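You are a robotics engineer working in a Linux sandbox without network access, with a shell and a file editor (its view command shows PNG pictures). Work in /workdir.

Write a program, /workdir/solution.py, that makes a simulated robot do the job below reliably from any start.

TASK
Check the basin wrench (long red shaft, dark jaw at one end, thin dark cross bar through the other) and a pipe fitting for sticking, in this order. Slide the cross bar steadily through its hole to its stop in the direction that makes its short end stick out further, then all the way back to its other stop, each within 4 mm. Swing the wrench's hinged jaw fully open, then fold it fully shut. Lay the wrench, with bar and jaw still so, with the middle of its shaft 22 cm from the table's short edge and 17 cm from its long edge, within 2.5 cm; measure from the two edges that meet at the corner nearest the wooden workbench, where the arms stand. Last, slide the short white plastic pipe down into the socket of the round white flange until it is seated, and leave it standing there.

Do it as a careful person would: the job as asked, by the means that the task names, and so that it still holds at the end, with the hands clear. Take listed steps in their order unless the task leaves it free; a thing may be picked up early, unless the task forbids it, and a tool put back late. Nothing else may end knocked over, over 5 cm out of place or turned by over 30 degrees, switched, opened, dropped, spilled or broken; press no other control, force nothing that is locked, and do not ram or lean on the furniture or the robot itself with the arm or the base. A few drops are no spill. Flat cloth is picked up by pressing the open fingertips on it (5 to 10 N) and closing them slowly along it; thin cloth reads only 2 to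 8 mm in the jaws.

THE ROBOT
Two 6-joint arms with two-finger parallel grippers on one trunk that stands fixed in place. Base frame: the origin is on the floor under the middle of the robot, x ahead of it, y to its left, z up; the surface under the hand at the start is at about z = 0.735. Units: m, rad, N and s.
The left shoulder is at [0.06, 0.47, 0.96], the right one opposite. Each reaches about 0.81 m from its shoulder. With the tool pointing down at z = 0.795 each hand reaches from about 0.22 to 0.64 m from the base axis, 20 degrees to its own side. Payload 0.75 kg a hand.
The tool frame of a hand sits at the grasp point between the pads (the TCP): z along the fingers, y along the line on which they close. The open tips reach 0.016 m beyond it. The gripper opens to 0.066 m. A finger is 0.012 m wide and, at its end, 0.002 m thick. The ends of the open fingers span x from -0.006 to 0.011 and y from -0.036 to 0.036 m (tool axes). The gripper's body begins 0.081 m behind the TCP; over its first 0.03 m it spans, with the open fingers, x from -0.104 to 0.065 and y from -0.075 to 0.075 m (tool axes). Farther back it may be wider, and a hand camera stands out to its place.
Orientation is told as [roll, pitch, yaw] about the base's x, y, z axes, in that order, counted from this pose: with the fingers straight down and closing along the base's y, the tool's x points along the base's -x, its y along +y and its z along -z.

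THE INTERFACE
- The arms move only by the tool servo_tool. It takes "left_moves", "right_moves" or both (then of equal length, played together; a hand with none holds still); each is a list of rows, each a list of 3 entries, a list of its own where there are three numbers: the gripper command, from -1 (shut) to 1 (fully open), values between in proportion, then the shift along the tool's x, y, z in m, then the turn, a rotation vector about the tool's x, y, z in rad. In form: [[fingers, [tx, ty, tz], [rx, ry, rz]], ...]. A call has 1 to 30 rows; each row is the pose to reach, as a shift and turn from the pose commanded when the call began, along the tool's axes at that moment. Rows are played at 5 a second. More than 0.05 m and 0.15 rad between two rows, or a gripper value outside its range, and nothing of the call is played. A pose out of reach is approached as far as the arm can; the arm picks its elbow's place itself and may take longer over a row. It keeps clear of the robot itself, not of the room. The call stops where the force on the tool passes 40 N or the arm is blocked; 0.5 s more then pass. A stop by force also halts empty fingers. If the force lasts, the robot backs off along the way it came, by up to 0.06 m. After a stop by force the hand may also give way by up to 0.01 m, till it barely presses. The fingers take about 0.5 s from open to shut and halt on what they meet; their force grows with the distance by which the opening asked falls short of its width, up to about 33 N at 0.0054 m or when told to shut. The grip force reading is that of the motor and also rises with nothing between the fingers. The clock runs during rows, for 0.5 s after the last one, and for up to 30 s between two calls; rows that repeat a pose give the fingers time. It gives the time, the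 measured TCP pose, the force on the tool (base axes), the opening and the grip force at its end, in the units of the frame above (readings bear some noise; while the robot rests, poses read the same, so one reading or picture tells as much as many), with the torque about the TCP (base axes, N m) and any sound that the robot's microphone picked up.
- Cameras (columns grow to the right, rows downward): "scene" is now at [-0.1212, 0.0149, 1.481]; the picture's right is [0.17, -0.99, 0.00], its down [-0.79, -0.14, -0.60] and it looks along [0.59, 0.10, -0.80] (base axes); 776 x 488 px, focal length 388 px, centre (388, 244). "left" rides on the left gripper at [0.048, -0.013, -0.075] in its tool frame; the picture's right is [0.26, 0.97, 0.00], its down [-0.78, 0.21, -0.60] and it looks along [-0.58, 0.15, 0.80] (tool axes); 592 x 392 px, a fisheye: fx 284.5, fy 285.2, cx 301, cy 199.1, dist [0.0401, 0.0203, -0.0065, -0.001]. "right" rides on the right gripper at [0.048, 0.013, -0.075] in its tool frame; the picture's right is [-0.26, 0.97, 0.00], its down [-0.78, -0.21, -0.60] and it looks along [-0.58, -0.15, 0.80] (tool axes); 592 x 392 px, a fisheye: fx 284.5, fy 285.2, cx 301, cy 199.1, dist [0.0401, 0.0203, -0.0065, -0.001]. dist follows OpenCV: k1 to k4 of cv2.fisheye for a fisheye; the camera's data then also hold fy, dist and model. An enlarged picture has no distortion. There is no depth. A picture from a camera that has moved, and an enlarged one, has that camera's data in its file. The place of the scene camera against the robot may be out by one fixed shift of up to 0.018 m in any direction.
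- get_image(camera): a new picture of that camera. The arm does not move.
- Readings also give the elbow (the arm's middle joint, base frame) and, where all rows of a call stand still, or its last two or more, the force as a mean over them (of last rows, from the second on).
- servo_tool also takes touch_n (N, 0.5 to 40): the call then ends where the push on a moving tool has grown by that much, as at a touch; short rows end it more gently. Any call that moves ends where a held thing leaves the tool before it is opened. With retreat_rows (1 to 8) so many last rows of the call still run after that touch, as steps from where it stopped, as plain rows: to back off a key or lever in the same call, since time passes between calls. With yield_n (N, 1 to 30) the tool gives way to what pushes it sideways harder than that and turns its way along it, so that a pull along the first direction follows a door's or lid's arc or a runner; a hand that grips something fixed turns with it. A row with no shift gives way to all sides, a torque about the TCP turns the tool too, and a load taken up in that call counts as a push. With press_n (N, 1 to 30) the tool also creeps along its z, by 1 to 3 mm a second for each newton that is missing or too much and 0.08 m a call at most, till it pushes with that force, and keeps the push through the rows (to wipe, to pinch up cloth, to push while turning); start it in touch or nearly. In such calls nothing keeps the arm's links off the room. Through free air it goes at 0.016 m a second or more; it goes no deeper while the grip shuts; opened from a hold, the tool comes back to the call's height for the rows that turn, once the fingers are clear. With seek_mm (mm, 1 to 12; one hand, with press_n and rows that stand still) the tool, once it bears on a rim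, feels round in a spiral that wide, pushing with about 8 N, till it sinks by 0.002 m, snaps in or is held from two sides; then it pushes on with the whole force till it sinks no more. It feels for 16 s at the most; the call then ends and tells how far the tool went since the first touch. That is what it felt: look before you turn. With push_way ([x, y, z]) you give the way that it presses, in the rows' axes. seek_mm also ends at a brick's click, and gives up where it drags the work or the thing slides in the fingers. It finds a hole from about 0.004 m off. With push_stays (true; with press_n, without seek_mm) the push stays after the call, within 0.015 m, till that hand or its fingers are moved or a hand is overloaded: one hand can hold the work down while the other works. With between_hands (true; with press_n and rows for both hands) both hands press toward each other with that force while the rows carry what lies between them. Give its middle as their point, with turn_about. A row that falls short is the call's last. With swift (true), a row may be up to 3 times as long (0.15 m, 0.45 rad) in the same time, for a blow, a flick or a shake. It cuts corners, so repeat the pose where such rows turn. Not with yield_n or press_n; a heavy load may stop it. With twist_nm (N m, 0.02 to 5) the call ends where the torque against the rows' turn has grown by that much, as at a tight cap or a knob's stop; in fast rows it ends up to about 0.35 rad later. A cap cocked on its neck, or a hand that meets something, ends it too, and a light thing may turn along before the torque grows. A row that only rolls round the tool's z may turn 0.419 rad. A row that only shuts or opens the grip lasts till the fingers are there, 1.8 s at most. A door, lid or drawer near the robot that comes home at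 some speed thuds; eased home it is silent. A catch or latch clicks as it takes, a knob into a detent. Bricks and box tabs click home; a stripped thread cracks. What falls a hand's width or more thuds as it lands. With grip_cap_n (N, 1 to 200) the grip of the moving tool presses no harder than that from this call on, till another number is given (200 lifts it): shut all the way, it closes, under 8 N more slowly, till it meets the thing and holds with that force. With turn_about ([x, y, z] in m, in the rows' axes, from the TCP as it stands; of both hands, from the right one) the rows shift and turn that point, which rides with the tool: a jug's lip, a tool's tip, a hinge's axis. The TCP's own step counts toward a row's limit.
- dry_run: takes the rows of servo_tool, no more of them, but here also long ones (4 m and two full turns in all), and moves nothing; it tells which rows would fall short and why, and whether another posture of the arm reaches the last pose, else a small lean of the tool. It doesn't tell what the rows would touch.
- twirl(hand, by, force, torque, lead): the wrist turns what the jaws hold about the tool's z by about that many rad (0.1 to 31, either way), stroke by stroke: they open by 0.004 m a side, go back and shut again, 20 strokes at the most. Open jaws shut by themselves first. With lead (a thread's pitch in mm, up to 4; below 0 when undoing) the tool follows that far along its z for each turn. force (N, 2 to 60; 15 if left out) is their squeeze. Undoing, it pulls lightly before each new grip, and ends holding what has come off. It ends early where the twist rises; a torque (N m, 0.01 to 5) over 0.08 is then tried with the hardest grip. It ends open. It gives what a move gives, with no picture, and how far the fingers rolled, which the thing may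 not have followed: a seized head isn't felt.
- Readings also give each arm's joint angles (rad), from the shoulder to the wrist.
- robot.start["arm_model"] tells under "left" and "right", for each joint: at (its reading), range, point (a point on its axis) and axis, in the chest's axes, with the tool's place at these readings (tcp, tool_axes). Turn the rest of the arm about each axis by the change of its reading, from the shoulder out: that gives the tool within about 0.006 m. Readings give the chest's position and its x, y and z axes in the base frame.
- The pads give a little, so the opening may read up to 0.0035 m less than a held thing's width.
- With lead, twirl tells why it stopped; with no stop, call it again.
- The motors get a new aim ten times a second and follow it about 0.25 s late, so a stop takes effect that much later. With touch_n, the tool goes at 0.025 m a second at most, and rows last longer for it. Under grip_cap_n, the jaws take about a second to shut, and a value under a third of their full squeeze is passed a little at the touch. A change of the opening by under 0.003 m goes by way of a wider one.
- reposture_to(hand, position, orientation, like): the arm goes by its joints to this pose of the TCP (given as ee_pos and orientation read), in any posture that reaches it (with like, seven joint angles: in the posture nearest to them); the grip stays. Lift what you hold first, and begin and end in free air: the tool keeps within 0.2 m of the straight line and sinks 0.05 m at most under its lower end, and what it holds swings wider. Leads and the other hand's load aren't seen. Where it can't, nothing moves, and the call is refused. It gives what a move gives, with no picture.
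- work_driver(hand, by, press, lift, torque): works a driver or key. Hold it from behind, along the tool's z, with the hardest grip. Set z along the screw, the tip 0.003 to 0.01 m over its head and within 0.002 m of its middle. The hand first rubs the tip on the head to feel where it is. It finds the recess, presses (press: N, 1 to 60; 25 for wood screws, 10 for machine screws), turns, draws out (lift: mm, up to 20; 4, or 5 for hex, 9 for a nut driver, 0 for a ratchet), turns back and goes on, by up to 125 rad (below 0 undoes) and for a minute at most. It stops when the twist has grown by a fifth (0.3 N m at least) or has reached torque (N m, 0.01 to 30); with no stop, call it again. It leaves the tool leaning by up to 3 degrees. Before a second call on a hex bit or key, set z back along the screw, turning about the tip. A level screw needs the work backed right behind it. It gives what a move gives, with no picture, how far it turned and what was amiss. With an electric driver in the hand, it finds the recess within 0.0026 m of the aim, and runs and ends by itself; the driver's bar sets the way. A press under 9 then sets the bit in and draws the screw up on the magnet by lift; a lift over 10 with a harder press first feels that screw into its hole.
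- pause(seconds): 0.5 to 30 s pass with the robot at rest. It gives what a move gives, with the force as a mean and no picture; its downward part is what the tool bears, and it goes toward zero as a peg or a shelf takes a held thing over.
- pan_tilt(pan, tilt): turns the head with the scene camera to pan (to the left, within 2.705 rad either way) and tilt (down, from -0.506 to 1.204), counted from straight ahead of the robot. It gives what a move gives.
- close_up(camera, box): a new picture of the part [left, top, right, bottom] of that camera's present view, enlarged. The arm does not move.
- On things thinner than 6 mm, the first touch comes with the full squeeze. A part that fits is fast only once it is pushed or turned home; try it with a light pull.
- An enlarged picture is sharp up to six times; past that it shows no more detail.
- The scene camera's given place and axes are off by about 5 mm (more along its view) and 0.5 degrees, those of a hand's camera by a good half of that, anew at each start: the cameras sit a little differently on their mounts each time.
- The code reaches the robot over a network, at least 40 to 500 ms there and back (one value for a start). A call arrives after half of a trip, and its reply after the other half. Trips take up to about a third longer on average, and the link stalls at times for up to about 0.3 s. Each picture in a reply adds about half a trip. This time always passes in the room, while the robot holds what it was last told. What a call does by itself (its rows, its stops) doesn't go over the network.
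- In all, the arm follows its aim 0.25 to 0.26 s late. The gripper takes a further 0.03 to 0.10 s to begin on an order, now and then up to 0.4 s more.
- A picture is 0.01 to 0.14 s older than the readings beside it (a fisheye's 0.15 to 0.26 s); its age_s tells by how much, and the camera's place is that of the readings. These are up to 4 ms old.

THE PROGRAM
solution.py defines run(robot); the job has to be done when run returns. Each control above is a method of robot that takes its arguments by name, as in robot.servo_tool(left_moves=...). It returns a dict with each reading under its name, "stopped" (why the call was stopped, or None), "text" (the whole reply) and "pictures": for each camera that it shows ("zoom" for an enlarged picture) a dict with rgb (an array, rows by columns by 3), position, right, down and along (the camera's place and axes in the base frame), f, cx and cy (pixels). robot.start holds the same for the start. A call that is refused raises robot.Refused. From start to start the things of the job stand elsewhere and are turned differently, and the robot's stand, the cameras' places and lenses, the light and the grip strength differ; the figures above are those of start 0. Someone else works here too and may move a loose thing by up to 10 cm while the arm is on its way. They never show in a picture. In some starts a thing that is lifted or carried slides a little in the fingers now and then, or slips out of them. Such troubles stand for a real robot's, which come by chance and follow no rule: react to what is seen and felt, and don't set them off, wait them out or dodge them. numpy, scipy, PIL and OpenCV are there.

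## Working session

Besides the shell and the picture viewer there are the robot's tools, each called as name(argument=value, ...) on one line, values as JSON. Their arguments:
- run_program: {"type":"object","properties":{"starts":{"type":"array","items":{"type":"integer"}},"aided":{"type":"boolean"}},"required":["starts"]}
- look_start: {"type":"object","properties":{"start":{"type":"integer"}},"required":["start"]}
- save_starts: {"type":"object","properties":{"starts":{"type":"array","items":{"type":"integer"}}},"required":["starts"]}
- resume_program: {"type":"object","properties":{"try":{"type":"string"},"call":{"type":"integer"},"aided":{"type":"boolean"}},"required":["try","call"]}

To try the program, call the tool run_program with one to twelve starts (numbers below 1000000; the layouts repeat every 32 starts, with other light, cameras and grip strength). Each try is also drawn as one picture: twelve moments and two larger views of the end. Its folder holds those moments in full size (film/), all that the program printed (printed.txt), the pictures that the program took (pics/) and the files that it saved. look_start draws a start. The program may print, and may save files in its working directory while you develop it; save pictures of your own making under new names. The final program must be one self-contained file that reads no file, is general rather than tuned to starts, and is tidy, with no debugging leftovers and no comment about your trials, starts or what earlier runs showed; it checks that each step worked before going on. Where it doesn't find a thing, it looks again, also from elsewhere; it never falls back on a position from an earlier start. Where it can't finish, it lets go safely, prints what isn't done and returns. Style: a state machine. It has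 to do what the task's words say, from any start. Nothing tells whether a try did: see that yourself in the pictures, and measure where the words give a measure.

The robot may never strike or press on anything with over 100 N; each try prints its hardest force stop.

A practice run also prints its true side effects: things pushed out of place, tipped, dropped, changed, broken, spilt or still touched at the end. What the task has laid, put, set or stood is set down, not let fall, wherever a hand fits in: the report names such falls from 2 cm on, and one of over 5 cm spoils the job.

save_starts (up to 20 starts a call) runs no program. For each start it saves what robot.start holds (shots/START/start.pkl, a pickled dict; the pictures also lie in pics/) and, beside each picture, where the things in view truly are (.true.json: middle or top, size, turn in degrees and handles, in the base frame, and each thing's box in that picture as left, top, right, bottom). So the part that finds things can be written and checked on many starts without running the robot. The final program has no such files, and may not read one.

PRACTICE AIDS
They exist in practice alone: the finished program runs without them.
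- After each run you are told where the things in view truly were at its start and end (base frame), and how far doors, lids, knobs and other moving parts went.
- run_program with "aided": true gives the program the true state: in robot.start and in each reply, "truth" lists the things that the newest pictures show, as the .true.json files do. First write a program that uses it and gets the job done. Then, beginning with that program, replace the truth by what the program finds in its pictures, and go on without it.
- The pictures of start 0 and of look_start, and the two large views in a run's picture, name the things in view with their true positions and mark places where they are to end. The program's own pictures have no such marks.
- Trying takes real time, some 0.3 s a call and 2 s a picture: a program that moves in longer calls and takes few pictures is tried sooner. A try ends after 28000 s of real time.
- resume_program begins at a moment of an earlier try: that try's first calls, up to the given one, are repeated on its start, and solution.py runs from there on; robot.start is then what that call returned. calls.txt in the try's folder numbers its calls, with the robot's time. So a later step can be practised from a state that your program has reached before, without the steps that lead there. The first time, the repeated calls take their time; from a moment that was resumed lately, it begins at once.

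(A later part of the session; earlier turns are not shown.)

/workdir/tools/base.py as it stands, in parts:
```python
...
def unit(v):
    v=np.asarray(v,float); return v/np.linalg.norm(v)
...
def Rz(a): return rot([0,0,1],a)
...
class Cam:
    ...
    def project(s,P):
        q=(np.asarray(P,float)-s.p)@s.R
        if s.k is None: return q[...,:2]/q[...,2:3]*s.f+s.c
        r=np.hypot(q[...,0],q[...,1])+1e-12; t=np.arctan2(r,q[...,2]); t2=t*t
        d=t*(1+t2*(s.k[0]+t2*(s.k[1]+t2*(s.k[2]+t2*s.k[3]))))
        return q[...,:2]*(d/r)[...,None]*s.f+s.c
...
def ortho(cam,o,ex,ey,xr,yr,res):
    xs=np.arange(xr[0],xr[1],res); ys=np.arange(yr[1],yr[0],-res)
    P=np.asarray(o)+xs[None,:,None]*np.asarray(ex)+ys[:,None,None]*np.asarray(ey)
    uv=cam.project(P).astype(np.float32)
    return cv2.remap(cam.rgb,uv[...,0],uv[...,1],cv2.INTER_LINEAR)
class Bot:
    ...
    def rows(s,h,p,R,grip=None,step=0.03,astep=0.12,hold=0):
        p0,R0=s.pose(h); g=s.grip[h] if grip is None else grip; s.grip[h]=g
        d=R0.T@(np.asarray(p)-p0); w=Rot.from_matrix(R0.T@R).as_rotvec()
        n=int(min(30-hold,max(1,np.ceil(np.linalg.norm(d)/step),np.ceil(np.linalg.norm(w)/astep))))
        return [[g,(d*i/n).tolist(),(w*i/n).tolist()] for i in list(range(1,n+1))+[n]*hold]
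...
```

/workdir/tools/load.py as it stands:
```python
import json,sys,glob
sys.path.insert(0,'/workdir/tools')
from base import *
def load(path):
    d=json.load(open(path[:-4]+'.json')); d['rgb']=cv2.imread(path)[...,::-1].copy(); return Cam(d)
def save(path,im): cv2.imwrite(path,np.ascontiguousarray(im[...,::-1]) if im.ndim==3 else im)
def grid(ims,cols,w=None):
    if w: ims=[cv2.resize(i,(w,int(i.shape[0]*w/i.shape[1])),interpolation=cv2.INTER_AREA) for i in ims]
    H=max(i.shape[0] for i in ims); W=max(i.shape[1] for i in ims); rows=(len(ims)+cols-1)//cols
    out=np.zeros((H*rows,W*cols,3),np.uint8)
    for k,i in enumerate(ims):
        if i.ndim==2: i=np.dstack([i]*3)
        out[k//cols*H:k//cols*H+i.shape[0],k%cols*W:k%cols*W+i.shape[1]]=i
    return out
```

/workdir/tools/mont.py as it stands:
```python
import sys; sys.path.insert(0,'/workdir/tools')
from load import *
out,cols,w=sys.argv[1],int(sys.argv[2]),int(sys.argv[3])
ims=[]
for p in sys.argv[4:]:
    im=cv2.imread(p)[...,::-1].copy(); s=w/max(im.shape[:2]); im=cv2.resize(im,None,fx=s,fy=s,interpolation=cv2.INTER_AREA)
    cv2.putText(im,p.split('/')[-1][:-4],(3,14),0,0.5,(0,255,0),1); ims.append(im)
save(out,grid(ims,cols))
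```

View /workdir/scratch/a.png

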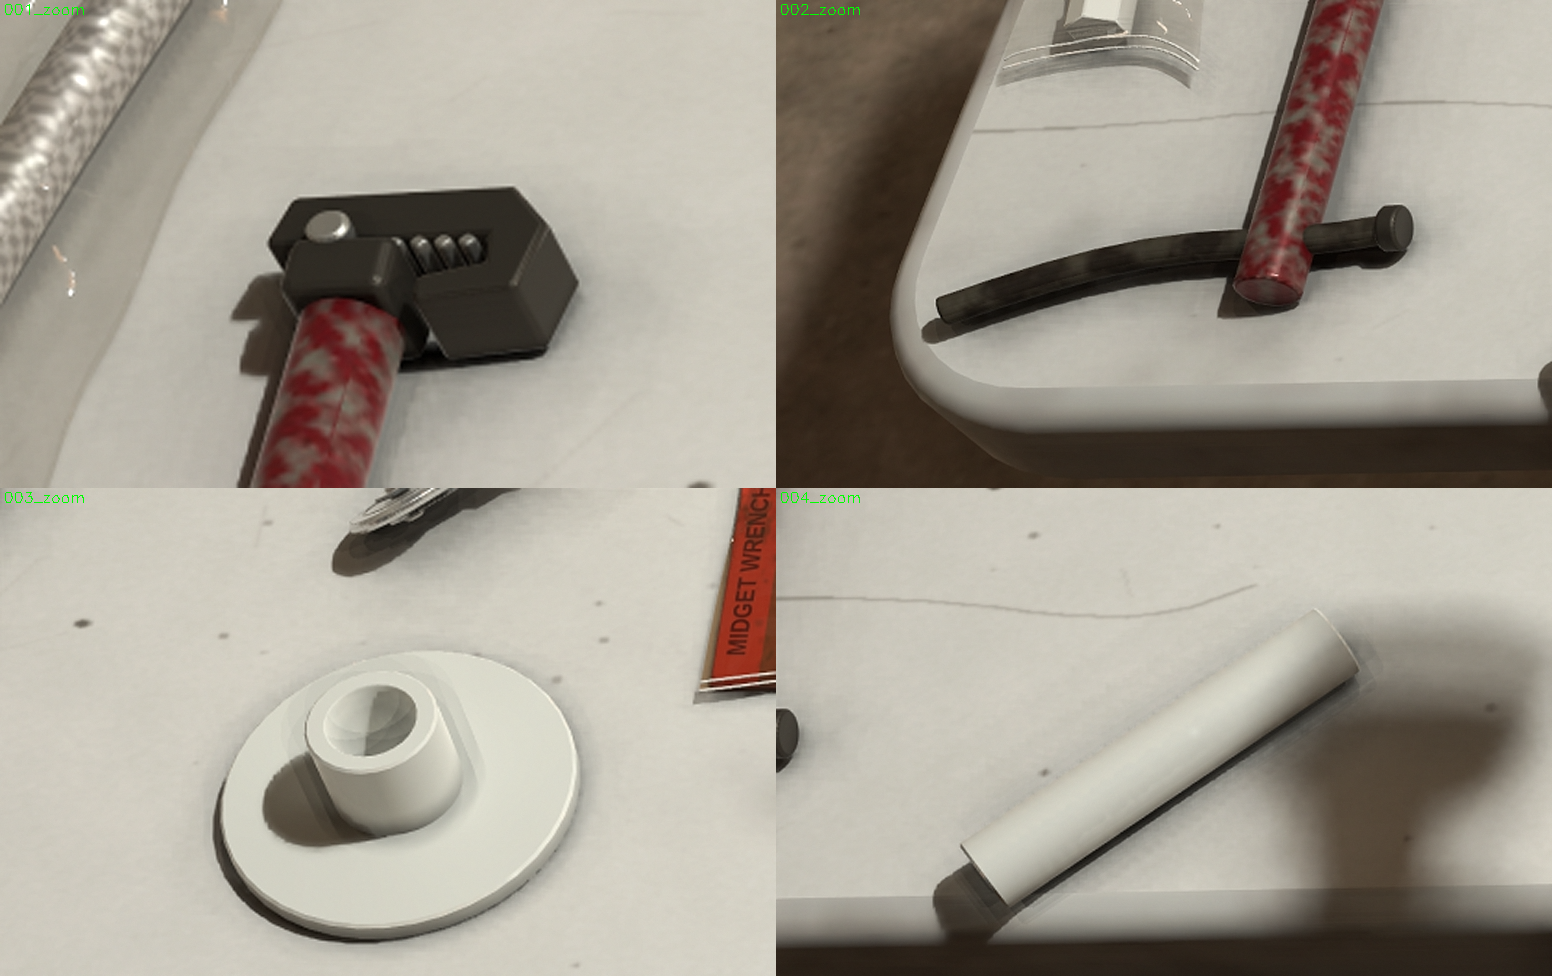

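View /workdir/scratch/b.png

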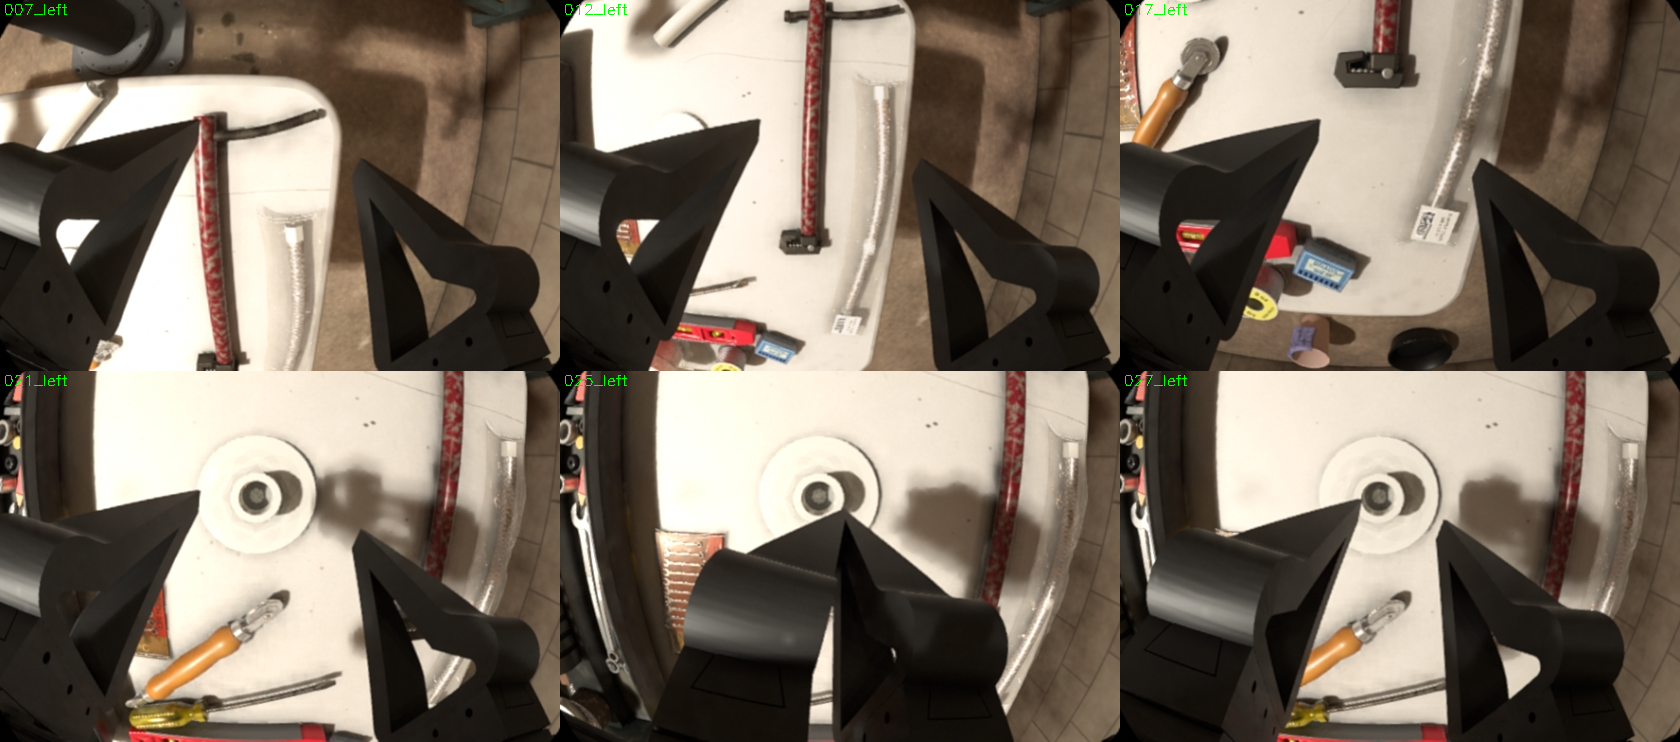

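```bash
cd /workdir; P=runs/007_start28/pics; python3 tools/mont.py scratch/b.png 2 592 $P/008_zoom.png $P/013_zoom.png $P/018_zoom.png $P/022_zoom.png; cat $P/017_left.json; echo; cat $P/018_zoom.json; cat runs/007_start28/calls.txt | tr '\n' ';'
```

```text
{"position": [0.5661, 0.4401, 0.9265], "right": [-0.2305, 0.9674, 0.1042], "down": [0.9546, 0.204, 0.2171], "along": [0.1887, 0.1495, -0.9706], "f": 284.5, "cx": 301.0, "cy": 199.1, "fy": 285.2, "dist": [0.0401, 0.0203, -0.0065, -0.001], "model": "fisheye", "age_s": 0.171}
{"position": [0.5661, 0.4402, 0.9267], "right": [-0.231, 0.9674, 0.1037], "down": [0.954, 0.2042, 0.2194], "along": [0.191, 0.1496, -0.9701], "f": 721.3, "cx": 391.3, "cy": 496.6, "age_s": 0.185}1 0.1 s close_up;2 0.4 s close_up;3 0.6 s close_up;4 0.8 s close_up;5 2.9 s servo_tool;6 4.4 s servo_tool;7 4.5 s get_image;8 4.7 s close_up;9 7.2 s servo_tool;10 8.6 s servo_tool;11 8.8 s get_image;12 9.0 s close_up;13 11.5 s servo_tool;14 12.4 s servo_tool;15 12.5 s get_image;16 12.7 s close_up;17 15.4 s servo_tool;18 16.9 s servo_tool;19 17.0 s get_image;20 17.3 s close_up;21 19.4 s servo_tool;22 19.6 s get_image;23 21.5 s servo_tool;24 21.6 s get_image;
```

View /workdir/scratch/b.png

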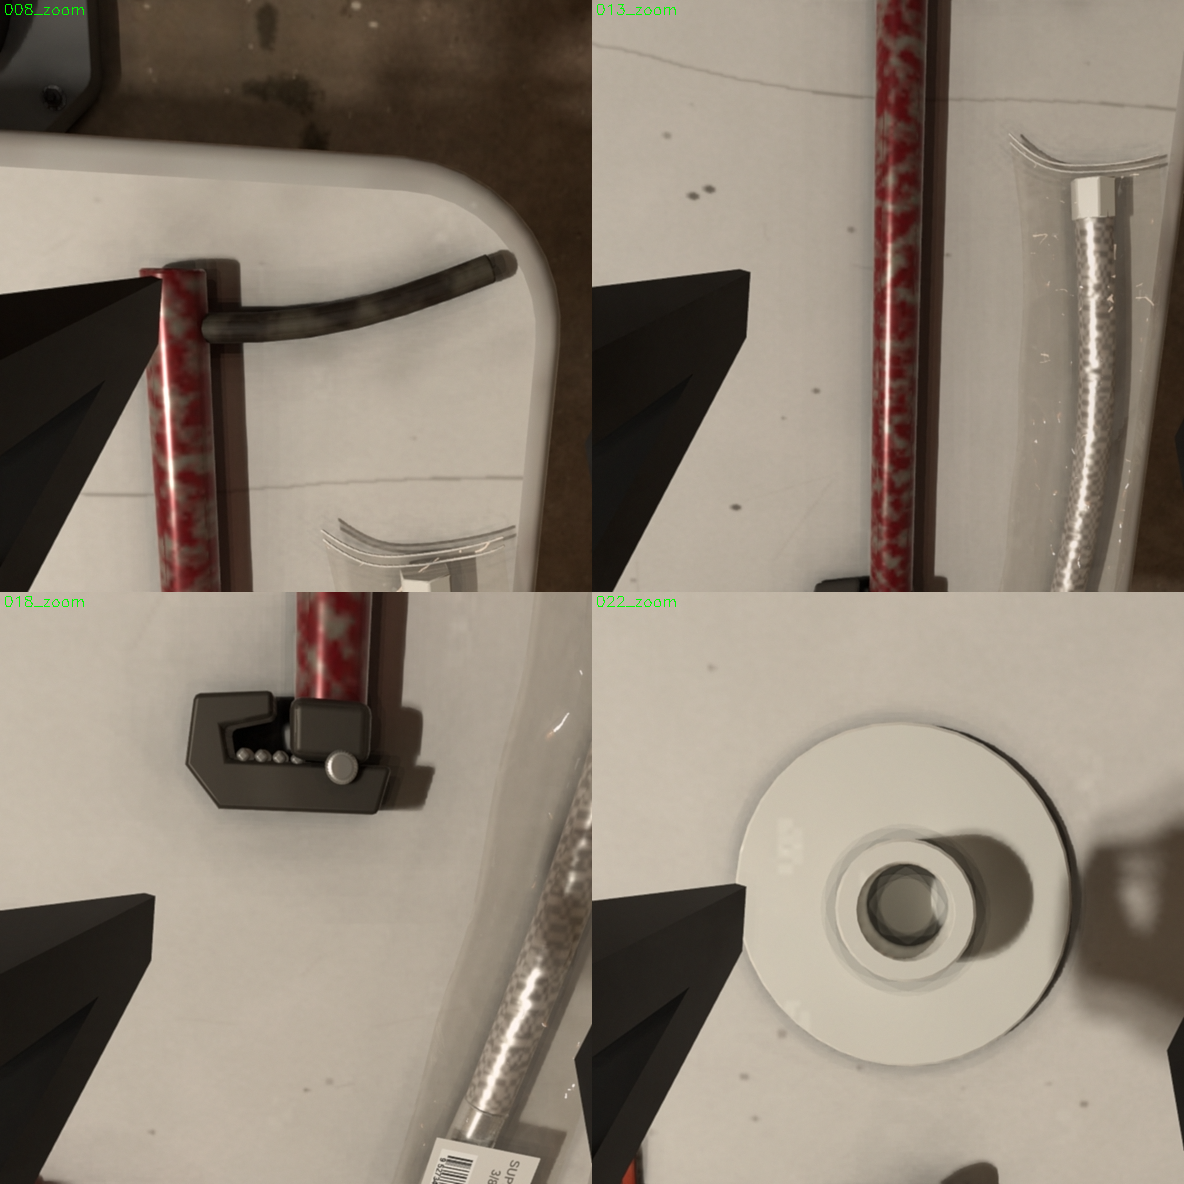

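```bash
cd /workdir; cat > scratch/o1.py <<'E'
import sys; sys.path.insert(0,'/workdir/tools')
from load import *
P='runs/007_start28/pics/'
def ruled(c,o,xr,yr,res,z):
    im=ortho(c,[o[0],o[1],z],[0,-1,0],[1,0,0],xr,yr,res).copy()
    for k in range(int(np.ceil(xr[0]*100)),int(xr[1]*100)+1):
        x=int((k/100-xr[0])/res); cv2.line(im,(x,0),(x,im.shape[0]),(0,160,255) if k else (0,255,0),1); cv2.putText(im,str(k),(x+2,12),0,0.4,(0,0,255))
    for k in range(int(np.ceil(yr[0]*100)),int(yr[1]*100)+1):
        y=int((yr[1]-k/100)/res); cv2.line(im,(0,y),(im.shape[1],y),(0,160,255) if k else (0,255,0),1); cv2.putText(im,str(k),(2,y-2),0,0.4,(0,0,255))
    return im
a=ruled(load(P+'001_zoom.png'),[0.568,0.448],(-0.03,0.07),(-0.04,0.04),0.00014,0.755)
b=ruled(load(P+'002_zoom.png'),[0.298,0.442],(-0.12,0.06),(-0.05,0.05),0.00025,0.745)
c=ruled(load(P+'003_zoom.png'),[0.461,0.283],(-0.06,0.06),(-0.05,0.05),0.00017,0.767)
d=ruled(load(P+'018_zoom.png'),[0.535,0.448],(-0.03,0.07),(-0.04,0.04),0.00014,0.755)
save('scratch/a.png',grid([a,b,c,d],2))
E
python3 scratch/o1.py
```

```text
(no output)
```

View /workdir/scratch/a.png

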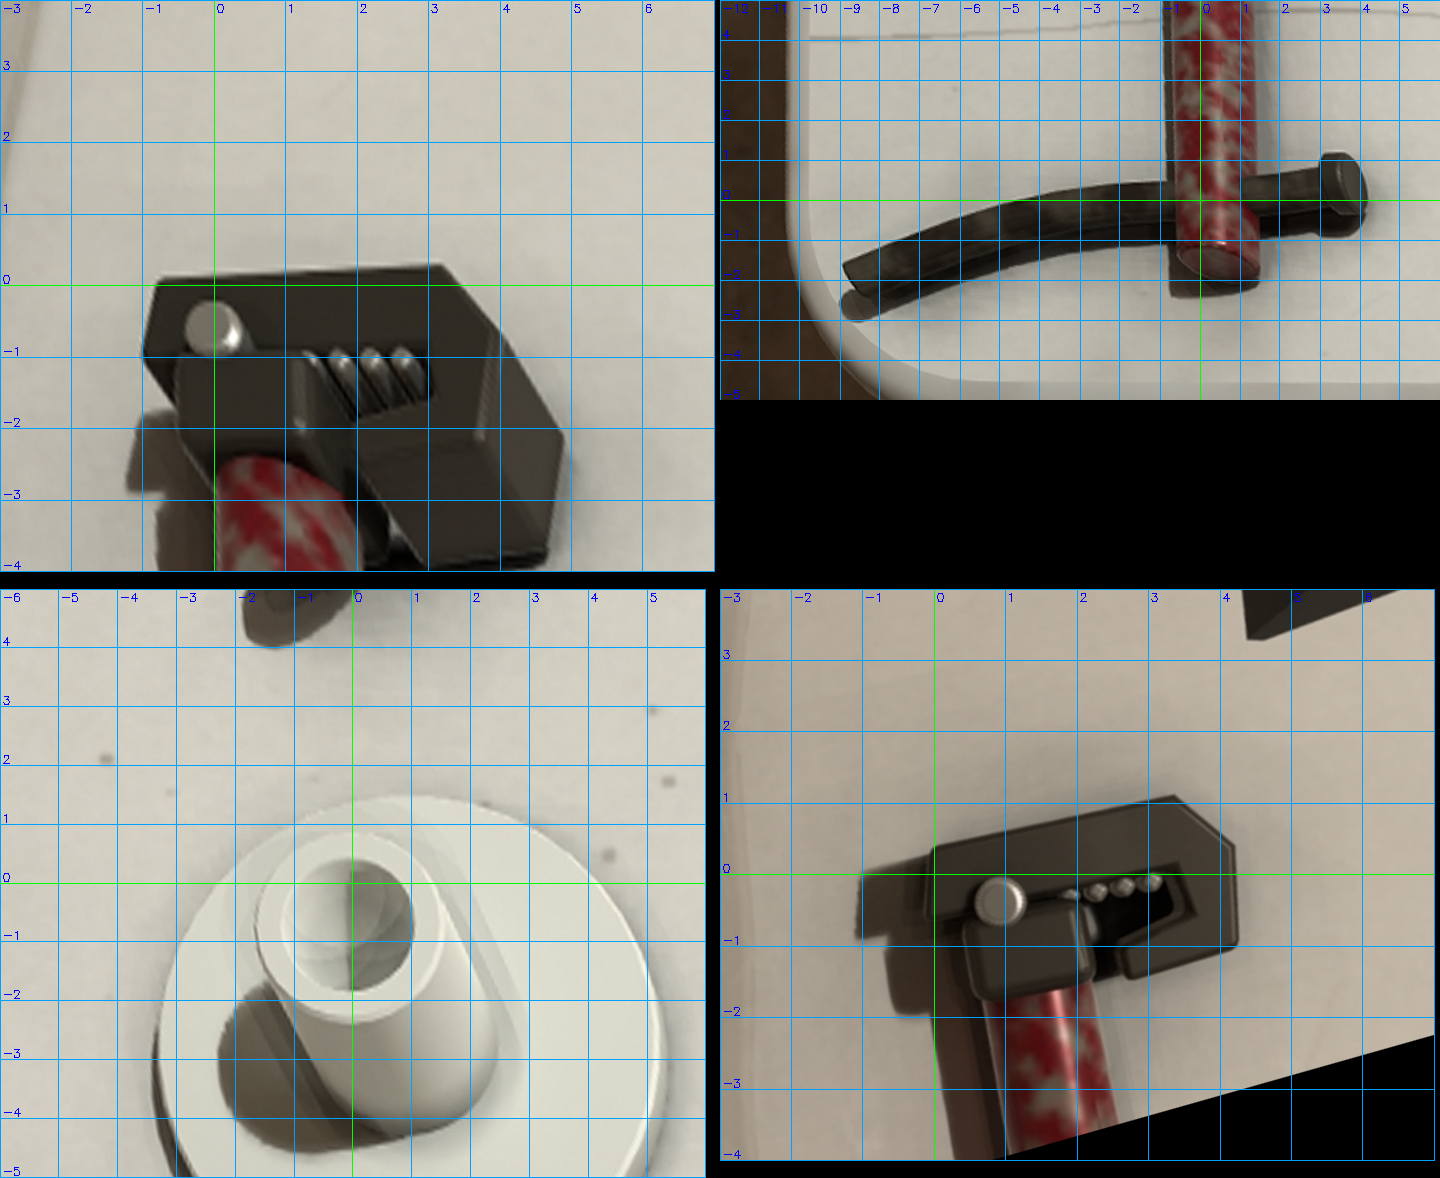

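```bash
cd /workdir; cat > scratch/c1.py <<'E'
import sys; sys.path.insert(0,'/workdir/tools')
from load import *
from scipy.optimize import least_squares
import itertools,copy
S=np.array(list(itertools.product([-.5,.5],repeat=3)))
for s in range(32):
  out=f'{s:2d}'
  for cn in ['scene','left','right']:
    c=load(f'shots/{s}/pics/000_{cn}.png'); H,W=c.rgb.shape[:2]
    T=[t for t in json.load(open(f'shots/{s}/pics/000_{cn}.true.json'))['things'] if 'box' in t and 'size' in t and 'centre' in t and t['tilt']==0]
    p0,R0=c.p.copy(),c.R.copy()
    def res(x):
        c.p=p0+x[:3]; c.R=Rot.from_rotvec(x[3:]).as_matrix()@R0; r=[]
        for t in T:
            P=(S*t['size'])@Rz(np.radians(t['yaw'])).T+t['centre']; uv=c.project(P)
            b=np.r_[uv.min(0),uv.max(0)]; o=np.array(t['box'],float)
            ok=np.array([o[0]>0,o[1]>0,o[2]<W-1,o[3]<H-1]); r+=list((b-o)*ok)
        return np.r_[r,x[:3]/0.03,x[3:]/0.3]
    f=least_squares(res,np.zeros(6),loss='soft_l1')
    out+=f' | {cn[0]} n{len(T):2d} {np.round(f.x[:3]*1000).astype(int)} {np.round(np.degrees(f.x[3:]),1)} r{np.median(np.abs(f.fun)):.1f}'
  print(out)
E
python3 scratch/c1.py
```

```text
 0 | s n 6 [-12  15  21] [-0.9 -0.4 -1.1] r0.7 | l n 5 [-115   22 -103] [ -4.  -21.    1.4] r1.2 | r n10 [15 14 21] [-0.3  5.4 -5.5] r1.4
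 1 | s n11 [-24  11  21] [-0.5 -0.4 -0.9] r0.9 | l n 8 [-47 -42  22] [ 0.5 -3.6  5.6] r1.5 | r n11 [11  1 20] [-2.4  1.1 -0.4] r2.3
 2 | s n10 [-28 -11   1] [ 0.7 -1.6  0.2] r1.1 | l n 7 [-73   4 -79] [  1.5 -14.9  -0.7] r2.1 | r n12 [ 9 -3 36] [1.9 5.1 0.2] r1.8
 3 | s n 9 [-15   5   4] [-0.6 -0.3 -0.1] r1.3 | l n 6 [ 10  78 -31] [-8.4  0.8 -3.6] r1.2 | r n10 [ 2 -7 27] [ 1.8  3.6 -0.3] r2.9
 4 | s n 9 [ -8 -29  24] [2.4 0.8 0.3] r0.9 | l n12 [-89   0 -11] [-1.4 -5.8  1.1] r2.2 | r n13 [-6 10 22] [-1.5 -1.1 -0.5] r1.5
 5 | s n 8 [-49   7  -5] [ 0.4 -2.8  1. ] r0.9 | l n 5 [-139   -6  -31] [ -0.5 -12.5   8.4] r0.6 | r n10 [-25  26 -13] [-5.8 -3.4  0.9] r1.1
 6 | s n11 [-16   2  21] [-0.3 -0.  -0.7] r0.9 | l n 9 [-76  13 -78] [ -3.  -15.1  -2.6] r2.5 | r n10 [-4  7  2] [ 1.6 -0.8 -2.1] r1.8
 7 | s n 9 [-8 12 41] [-0.2  0.5 -0.7] r1.0 | l n10 [-26   5 -14] [ 0.8 -4.7 -4.8] r1.2 | r n 8 [25 -6 27] [ 0.6  4.9 -1.9] r1.1
 8 | s n 9 [-16  10  14] [-1.1 -0.2 -0.6] r0.7 | l n11 [-16  -4  -4] [ 3.9 -5.1 -4. ] r1.5 | r n10 [ 32 -27  25] [2.8 5.5 8.1] r2.7
 9 | s n 9 [-3  3 42] [ 0.   0.5 -0.3] r0.6 | l n 6 [-128   12  -74] [ -2.4 -21.7   2.5] r1.2 | r n10 [ 9  3 17] [ 3.4  3.7 -3.4] r1.5
10 | s n 7 [-6 13 47] [-1.1  0.8 -0.6] r0.9 | l n12 [-48  -9 -26] [-0.1 -8.6  1.9] r1.2 | r n11 [18 -8 26] [-0.8  6.3  0.2] r1.4
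11 | s n 8 [-12   6  25] [ 0.3  0.9 -0.4] r0.9 | l n 4 [-154  -20 -121] [ -1.  -29.5  11.7] r0.5 | r n12 [13 25 14] [-2.6  3.9 -0.8] r1.6
12 | s n 7 [-20   6  25] [-0.5  0.2 -0.2] r0.7 | l n 6 [-118   15  -95] [ -7.3 -19.1  -0.4] r1.0 | r n 5 [-6  3  5] [ 1.4 -0.5 -0.3] r0.6
13 | s n 8 [-8  0 39] [-0.4  0.5  0.5] r0.8 | l n11 [-40  -5  -6] [-1.2 -5.5 -0.5] r1.8 | r n 9 [11 -3 36] [3.  3.2 1. ] r3.2
14 | s n 8 [ 0  7 22] [-0.4  0.4 -0.5] r0.9 | l n 7 [-102   65 -107] [-10.9 -16.6  -1.7] r2.1 | r n 7 [ 27 -14  37] [ 2.3  7.4 -2.3] r1.5
15 | s n 6 [-17   7  28] [-0.6  0.8 -1.1] r0.7 | l n 7 [ -1 -31  19] [ 2.3 -0.5  4. ] r0.5 | r n12 [-3 -6 10] [0.  2.9 0.3] r1.7
16 | s n 6 [-6  7 17] [-0.1 -0.1 -0.7] r0.7 | l n 6 [-58   9 -62] [  0.2 -11.4   2.1] r1.7 | r n12 [14 29 24] [-2.3  1.4 -1.9] r1.6
17 | s n 8 [ -1 -15  11] [1.  0.2 0.1] r0.8 | l n 4 [-169   -2 -149] [ -4.4 -36.1   2.9] r1.0 | r n13 [18  5 16] [-2.   4.8 -1.5] r1.8
18 | s n 8 [-13 -13  12] [ 0.4 -0.4 -0.3] r1.0 | l n 6 [-63  13 -53] [ -3.3 -13.6  -3.6] r1.8 | r n12 [25  8 32] [-1.2  6.8 -1.7] r2.0
19 | s n 8 [-3  2 13] [ 0.1 -0.2 -0.4] r0.7 | l n 8 [-125  -40 -104] [  5.8 -21.3   2.9] r1.6 | r n12 [-13  19  -4] [ 1.6 -4.7 -1.5] r1.2
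20 | s n10 [-15 -15   9] [ 0.7 -0.9 -0. ] r0.8 | l n 6 [-19  27 -14] [-4.3 -2.5 -0.7] r1.0 | r n11 [ 20 -11  33] [ 1.9  4.5 -2.4] r1.7
21 | s n 8 [-5  7 29] [ 0.7  1.7 -0.3] r1.0 | l n 6 [-12  81 -44] [-6.6 -9.9 -7.3] r0.8 | r n11 [ 30 -13  26] [1.7 5.9 1.5] r2.0
22 | s n 9 [-10 -11  24] [ 0.5  0.4 -0.4] r0.9 | l n 8 [-55  41 -59] [ -5.1 -11.3  -5.1] r2.3 | r n 9 [13  9 38] [ 0.7  4.1 -0.2] r1.6
23 | s n 9 [-10  21  31] [-1.3  0.  -0.4] r0.7 | l n11 [-33  -5  -7] [-4.8 -6.4  6.5] r1.1 | r n 9 [17 -1 29] [-0.1  3.1 -2.3] r2.3
24 | s n 7 [-14 -24  -7] [ 0.5 -1.1  0.1] r0.7 | l n 4 [-63  16 -80] [ -5.5 -12.1  -0.4] r2.2 | r n12 [ 3  3 19] [ 3.2  2.9 -2.4] r1.3
25 | s n 9 [ -7 -12  23] [ 0.2 -0.1  0.1] r0.8 | l n 5 [-99  53 -78] [ -5.2 -15.7  -5.6] r2.2 | r n12 [-9 -3 17] [ 1.   0.6 -0.3] r1.9
26 | s n10 [-9 -8 17] [ 0.   0.  -0.4] r1.3 | l n 7 [-48  14 -41] [-2.  -7.5  1.8] r1.6 | r n11 [26 10 28] [ 2.1  5.3 -0.8] r1.8
27 | s n 6 [-17   4  17] [-0.8 -0.5 -0.2] r0.7 | l n 5 [-93  42 -76] [ -8.8 -15.8  -2.3] r1.0 | r n12 [ 20 -11  22] [ 0.9  3.6 -3.4] r1.7
28 | s n 9 [-23   7   9] [-0.6 -1.1 -0.6] r0.5 | l n 7 [-24  -7  13] [ 7.2 -3.9 -8.4] r0.6 | r n11 [-38 -23 -13] [ 1.1 -5.6 -0. ] r1.3
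29 | s n 6 [  4 -13  22] [1.  0.6 0.2] r0.6 | l n 4 [-198    4 -166] [ -6.5 -35.3   4.9] r0.4 | r n13 [ 1  3 11] [ 3.3  1.8 -1.1] r1.8
30 | s n 7 [-10 -33  29] [1.6 0.7 0.2] r1.0 | l n 8 [-66   1 -28] [ 0.2 -9.9 -1.7] r1.6 | r n13 [25  3 42] [ 1.9  8.6 -3.2] r1.8
31 | s n 7 [-9 -9 21] [-0.1 -0.2  0.3] r0.8 | l n 6 [-58  42 -74] [ -3.7 -11.4  -2.4] r1.9 | r n 9 [ 49 -21  46] [-0.5 10.7  1. ] r2.7
```

View /workdir/runs/007_start28/film.png

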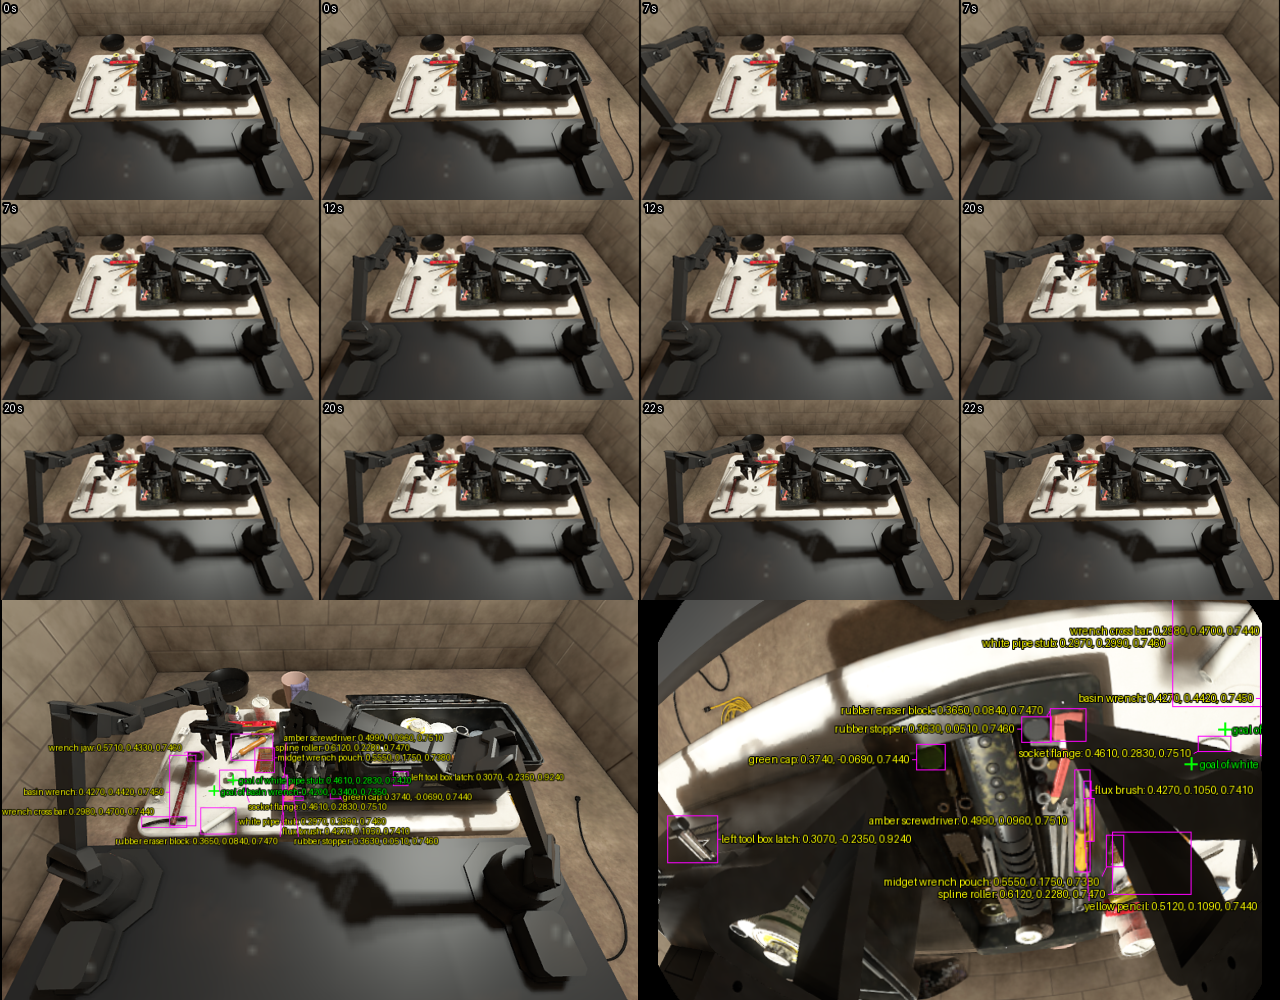

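```bash
cd /workdir; cat > tools/eng.py <<'E'
def frame(R=np.eye(3), p=(0, 0, 0)):
    T = np.eye(4)
    T[:3, :3], T[:3, 3] = R, p
    return T
def apply(T, P):
    return np.asarray(P, float) @ T[:3, :3].T + T[:3, 3]
def inv(T):
    return frame(T[:3, :3].T, -T[:3, :3].T @ T[:3, 3])
def nudge(T, x):
    """T shifted by x[:3] and turned about its own origin by x[3:6], both in world axes."""
    return frame(cv2.Rodrigues(np.array(x[3:6], float))[0] @ T[:3, :3], T[:3, 3] + x[:3])
def ring(centre, axis, radius, n=32):
    a = unit(axis); u = unit(np.cross(a, [0, 0, 1] if abs(a[2]) < 0.9 else [1, 0, 0])); v = np.cross(a, u)
    t = np.linspace(0, 2 * np.pi, n, endpoint=False)[:, None]
    return np.asarray(centre, float) + radius * (np.cos(t) * u + np.sin(t) * v)
def rod(a, b, radius, n=32):
    d = np.subtract(b, a)
    return np.vstack([ring(a, d, radius, n), ring(b, d, radius, n)])
def prism(outline, z0, z1):
    return np.array([(x, y, z) for x, y in outline for z in (z0, z1)], float)
def depth_in(hull, q):
    """How far the 2D points q lie inside the convex polygon (negative outside)."""
    e = np.roll(hull, -1, 0) - hull
    e /= np.linalg.norm(e, axis=1, keepdims=True) + 1e-12
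    d = q[:, None] - hull
    return (e[:, 0] * d[..., 1] - e[:, 1] * d[..., 0]).min(1)
def along_polygon(V, step):
    E = np.roll(V, -1, 0) - V
    L = np.linalg.norm(E, axis=1); c = np.r_[0, np.cumsum(L)]
    s = np.arange(step / 2, c[-1], step); i = np.searchsorted(c, s, 'right') - 1
    T = E[i] / L[i, None]
    return V[i] + T * (s - c[i])[:, None], T
def flat(cam, P):
    q = (P - cam.p) @ cam.R
    return q[:, :2] / np.maximum(q[:, 2:], 0.02 * np.linalg.norm(q, axis=1, keepdims=True))
def outline(cam, bodies, poses, hidden=()):
    """Points on the visible edges: body index, point, tangent (body frame), kind."""
    solids = []
    for b, (parts, T) in enumerate(zip(bodies, poses)):
        for V, kind, step, solid in parts:
            q = flat(cam, apply(T, V))
            i = cv2.convexHull(q.astype(np.float32), returnPoints=False).ravel()
            solids.append((b, V[i], q[i], kind, step, solid))
    out = []
    for n, (b, V, q, kind, step, solid) in enumerate(solids):
        if not step: continue
        P, T = along_polygon(V, step)
        W = apply(poses[b], P); w = flat(cam, W)
        ok = (W - cam.p) @ cam.R[:, 2] > 0.03
        for m, other in enumerate(solids):
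            if m != n and other[5] and (solid or other[0] > b):
                ok &= depth_in(other[2], w) < -2e-4
        for h in hidden: ok &= depth_in(h, w) < -0.01
        out.append(np.c_[np.full(len(P), b), P, T, np.full(len(P), kind)][ok])
    S = np.vstack(out)
    return S
RED, DARK, PALE = 0, 1, 2
def features(cam):
    if not hasattr(cam, 'feat'):
        L = np.log(cv2.GaussianBlur(cam.rgb.astype(np.float32), (0, 0), 1.0) + 6)
        red = L[..., 0] - L[..., 1]; lum = L.mean(2)
        cam.feat = np.dstack([red / 0.06, -lum / 0.025, lum / 0.006])
    return cam.feat
def placed(S, poses, ahead=0.0):
    W = np.empty((len(S), 3))
    for b, T in enumerate(poses):
        m = S[:, 0] == b
        W[m] = apply(T, S[m, 1:4] + ahead * S[m, 4:7])
    return W
def find_edges(cam, S, poses, reach, keep=6):
    W = placed(S, poses); uv = cam.project(W)
    t = cam.project(placed(S, poses, 0.001)) - uv
    n = np.c_[t[:, 1], -t[:, 0]] / (np.linalg.norm(t, axis=1, keepdims=True) + 1e-9)
    H, Wd = cam.rgb.shape[:2]
    ok = (uv > 3).all(1) & (uv < [Wd - 4, H - 4]).all(1)
    S, W, uv, t, n = S[ok], W[ok], uv[ok], t[ok], n[ok]
    if not len(S): return None
    px = cam.f[0] / ((W - cam.p) @ cam.R[:, 2]) if cam.k is None else cam.f[0] / np.linalg.norm(W - cam.p, axis=1)
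    m = int(np.clip(reach * np.median(px), 4, 90)); d = np.arange(-m - 2, m + 3)
    kind = S[:, 7].astype(int); F = features(cam); prof = 0
    for k in np.linspace(-1, 1, 7):
        q = ((uv + t * k * np.where(kind == RED, 4.0, 0.8)[:, None])[:, None] + d[None, :, None] * n[:, None]).astype(np.float32)
        prof = prof + cv2.remap(F, q[..., 0], q[..., 1], cv2.INTER_LINEAR, borderMode=cv2.BORDER_REPLICATE)[np.arange(len(S)), :, kind] / 7
    g = (prof[:, :-2] - prof[:, 2:]) / 2
    g = np.where((kind == PALE)[:, None], np.abs(g), g)
    a, b, c = g[:, :-2], g[:, 1:-1], g[:, 2:]
    peak = (b > a) & (b >= c) & (b > 0.3)
    strength = np.where(peak, b * b / (1 + b * b), 0)
    at = d[2:-2] + np.where(peak, 0.5 * (a - c) / np.minimum(a - 2 * b + c, -1e-6), 0)
    best = np.argsort(-strength, 1)[:, :keep]
    return S, uv, n, px, np.take_along_axis(at, best, 1), np.take_along_axis(strength, best, 1)
def fit_edges(cams, bodies, poses_of, x0, spread, reaches, prior=None, hidden=None):
    """Moves the model till its outline lies on the pictures' edges."""
    x = np.array(x0, float); spread = np.asarray(spread, float); prior = x.copy() if prior is None else np.asarray(prior, float)
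    free = np.flatnonzero(spread > 0)
    info = None
    for reach in reaches:
        poses = poses_of(x); rows = []
        moved = [poses_of(x + 1e-5 * (np.arange(len(x)) == j)) for j in free]
        for v, cam in enumerate(cams):
            S = outline(cam, bodies, poses[v], getattr(cam, 'hidden', ()))
            found = find_edges(cam, S, poses[v], reach) if len(S) else None
            if found is None: continue
            S, uv, n, px, at, strength = found
            J = np.stack([((cam.project(placed(S, m[v])) - uv) * n).sum(1) / 1e-5 for m in moved], 1)
            rows.append((J, at, strength, px, np.c_[np.full(len(S), v), S], uv, n))
        if not rows: return x, None
        J, at, strength, px, S, uv, n = (np.concatenate(c) for c in zip(*rows))
        dx = np.zeros(len(free)); A0 = np.diag(spread[free] ** -2.0)
        for s in np.geomspace(reach / 2, max(reach / 10, 0.0002), 14):
            sig = np.maximum(s * px, 0.8)
            w = strength * np.exp(-0.5 * ((at - (J @ dx)[:, None]) / sig[:, None]) ** 2)
            w /= w.sum(1, keepdims=True) + 0.15
            ws = w.sum(1); k = 0.3 / sig ** 2
            A = A0 + J.T @ (J * (ws * k)[:, None])
            dx = np.linalg.solve(A, J.T @ ((w * at).sum(1) * k) + A0 @ (prior - x)[free])
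        x[free] += dx
        tol = np.maximum(0.0006 * px, 1.5)
        hit = (strength * (np.abs(at - (J @ dx)[:, None]) < tol[:, None])).max(1)
        sd = np.zeros(len(x)); sd[free] = np.sqrt(np.diag(np.linalg.inv(A)))
        info = dict(S=S, hit=hit, sd=sd, uv=uv + n * (J @ dx)[:, None])
    return x, info
E
cat > tools/models.py <<'E'
WD=dict(r=0.009,x0=-0.14,x1=0.126,hx=-0.125,br=0.0045,capr=0.0062,capy=-0.027,capl=0.005,bs=0.040,tipy=0.098,tipx=-0.017,
        px=0.141,py=0.0035,jh=0.009,j1=0.008,j2=0.008,j3=-0.033,j4=-0.039,j5=0.0,j6=-0.016,j7=-0.021,j8=-0.003,bx0=0.125,bx1=0.139,by=0.0095,bh=0.010)
def wrench_bodies(d=WD):
    D=type('D',(),d)
    shaft=[(rod([D.x0,0,0],[D.x1,0,0],D.r),RED,0.003,True),
           (prism([(D.bx0,-D.by),(D.bx1,-D.by),(D.bx1,D.by),(D.bx0,D.by)],-D.bh,D.bh),DARK,0.0015,True)]
    t=np.linspace(0,1,5)
    pts=[[D.hx,D.capy+D.capl,0]]+[[D.hx+D.tipx*k**1.6,D.bs+(D.tipy-D.bs)*k,0] for k in t]
    bar=[(rod(a,b,D.br,16),DARK,0.002,True) for a,b in zip(pts,pts[1:])]+[(rod([D.hx,D.capy,0],[D.hx,D.capy+D.capl,0],D.capr,16),DARK,0.001,True)]
    jaw=[(prism([(D.j1,D.j2),(D.j1,D.j3),(D.j5,D.j4),(D.j8,D.j4),(D.j8,D.j2)],-D.jh,D.jh),DARK,0.0015,True),
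         (prism([(D.j5,D.j4),(D.j6,D.j4),(D.j6,D.j7),(D.j5,D.j7)],-D.jh,D.jh),DARK,0.0015,True)]
    return [shaft,bar,jaw]
def wrench_poses(T,slide,angle,d=WD):
    return [T,T@frame(p=[0,-slide,0]),T@frame(Rz(angle),[d['px'],d['py'],0])]
def draw(cam,info,v=0,scale=1):
    im=cv2.resize(cam.rgb,None,fx=scale,fy=scale)
    for s,h,uv in zip(info['S'],info['hit'],info['uv']):
        if s[0]==v: cv2.circle(im,tuple(((uv+0.5)*scale*8-4).astype(int).tolist()),10,(0,255,0) if h>0.4 else (0,80,255),-1,cv2.LINE_AA,3)
    return im
E
cat >> tools/load.py <<'E'
for _f in ('eng','models'): exec(open(f'/workdir/tools/{_f}.py').read())
E
cat > scratch/f1.py <<'E'
import sys; sys.path.insert(0,'/workdir/tools')
from load import *
B=wrench_bodies(); ims=[]
for names,c,yaw in ((['007_start28/pics/001_zoom','007_start28/pics/002_zoom'],[0.427,0.442,0.745],1),(['006_start0/pics/002_zoom','006_start0/pics/001_zoom'],[0.373,0.048,0.745],46)):
    cams=[load(f'runs/{n}.png') for n in names]
    T0=frame(Rz(np.radians(yaw)),c)
    f=lambda x:[wrench_poses(nudge(T0,x),x[6],x[7])]*2
    x,info=fit_edges(cams,B,f,[0,0,0,0,0,0,0.008,0],[.02,.02,.005,0.003,0.003,.05,0,0],[0.015,0.008,0.004,0.002])
    print(np.round(x,4),info['hit'].mean())
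    ims+=[draw(c,info,i) for i,c in enumerate(cams)]
save('scratch/a.png',grid(ims,2))
E
python3 scratch/f1.py
```

```text
[-0.0055 -0.0008  0.0007 -0.0032  0.004   0.015   0.008   0.    ] 0.44038168
[-0.0126  0.0073  0.0014  0.0023 -0.0025  0.0134  0.008   0.    ] 0.47397915
```

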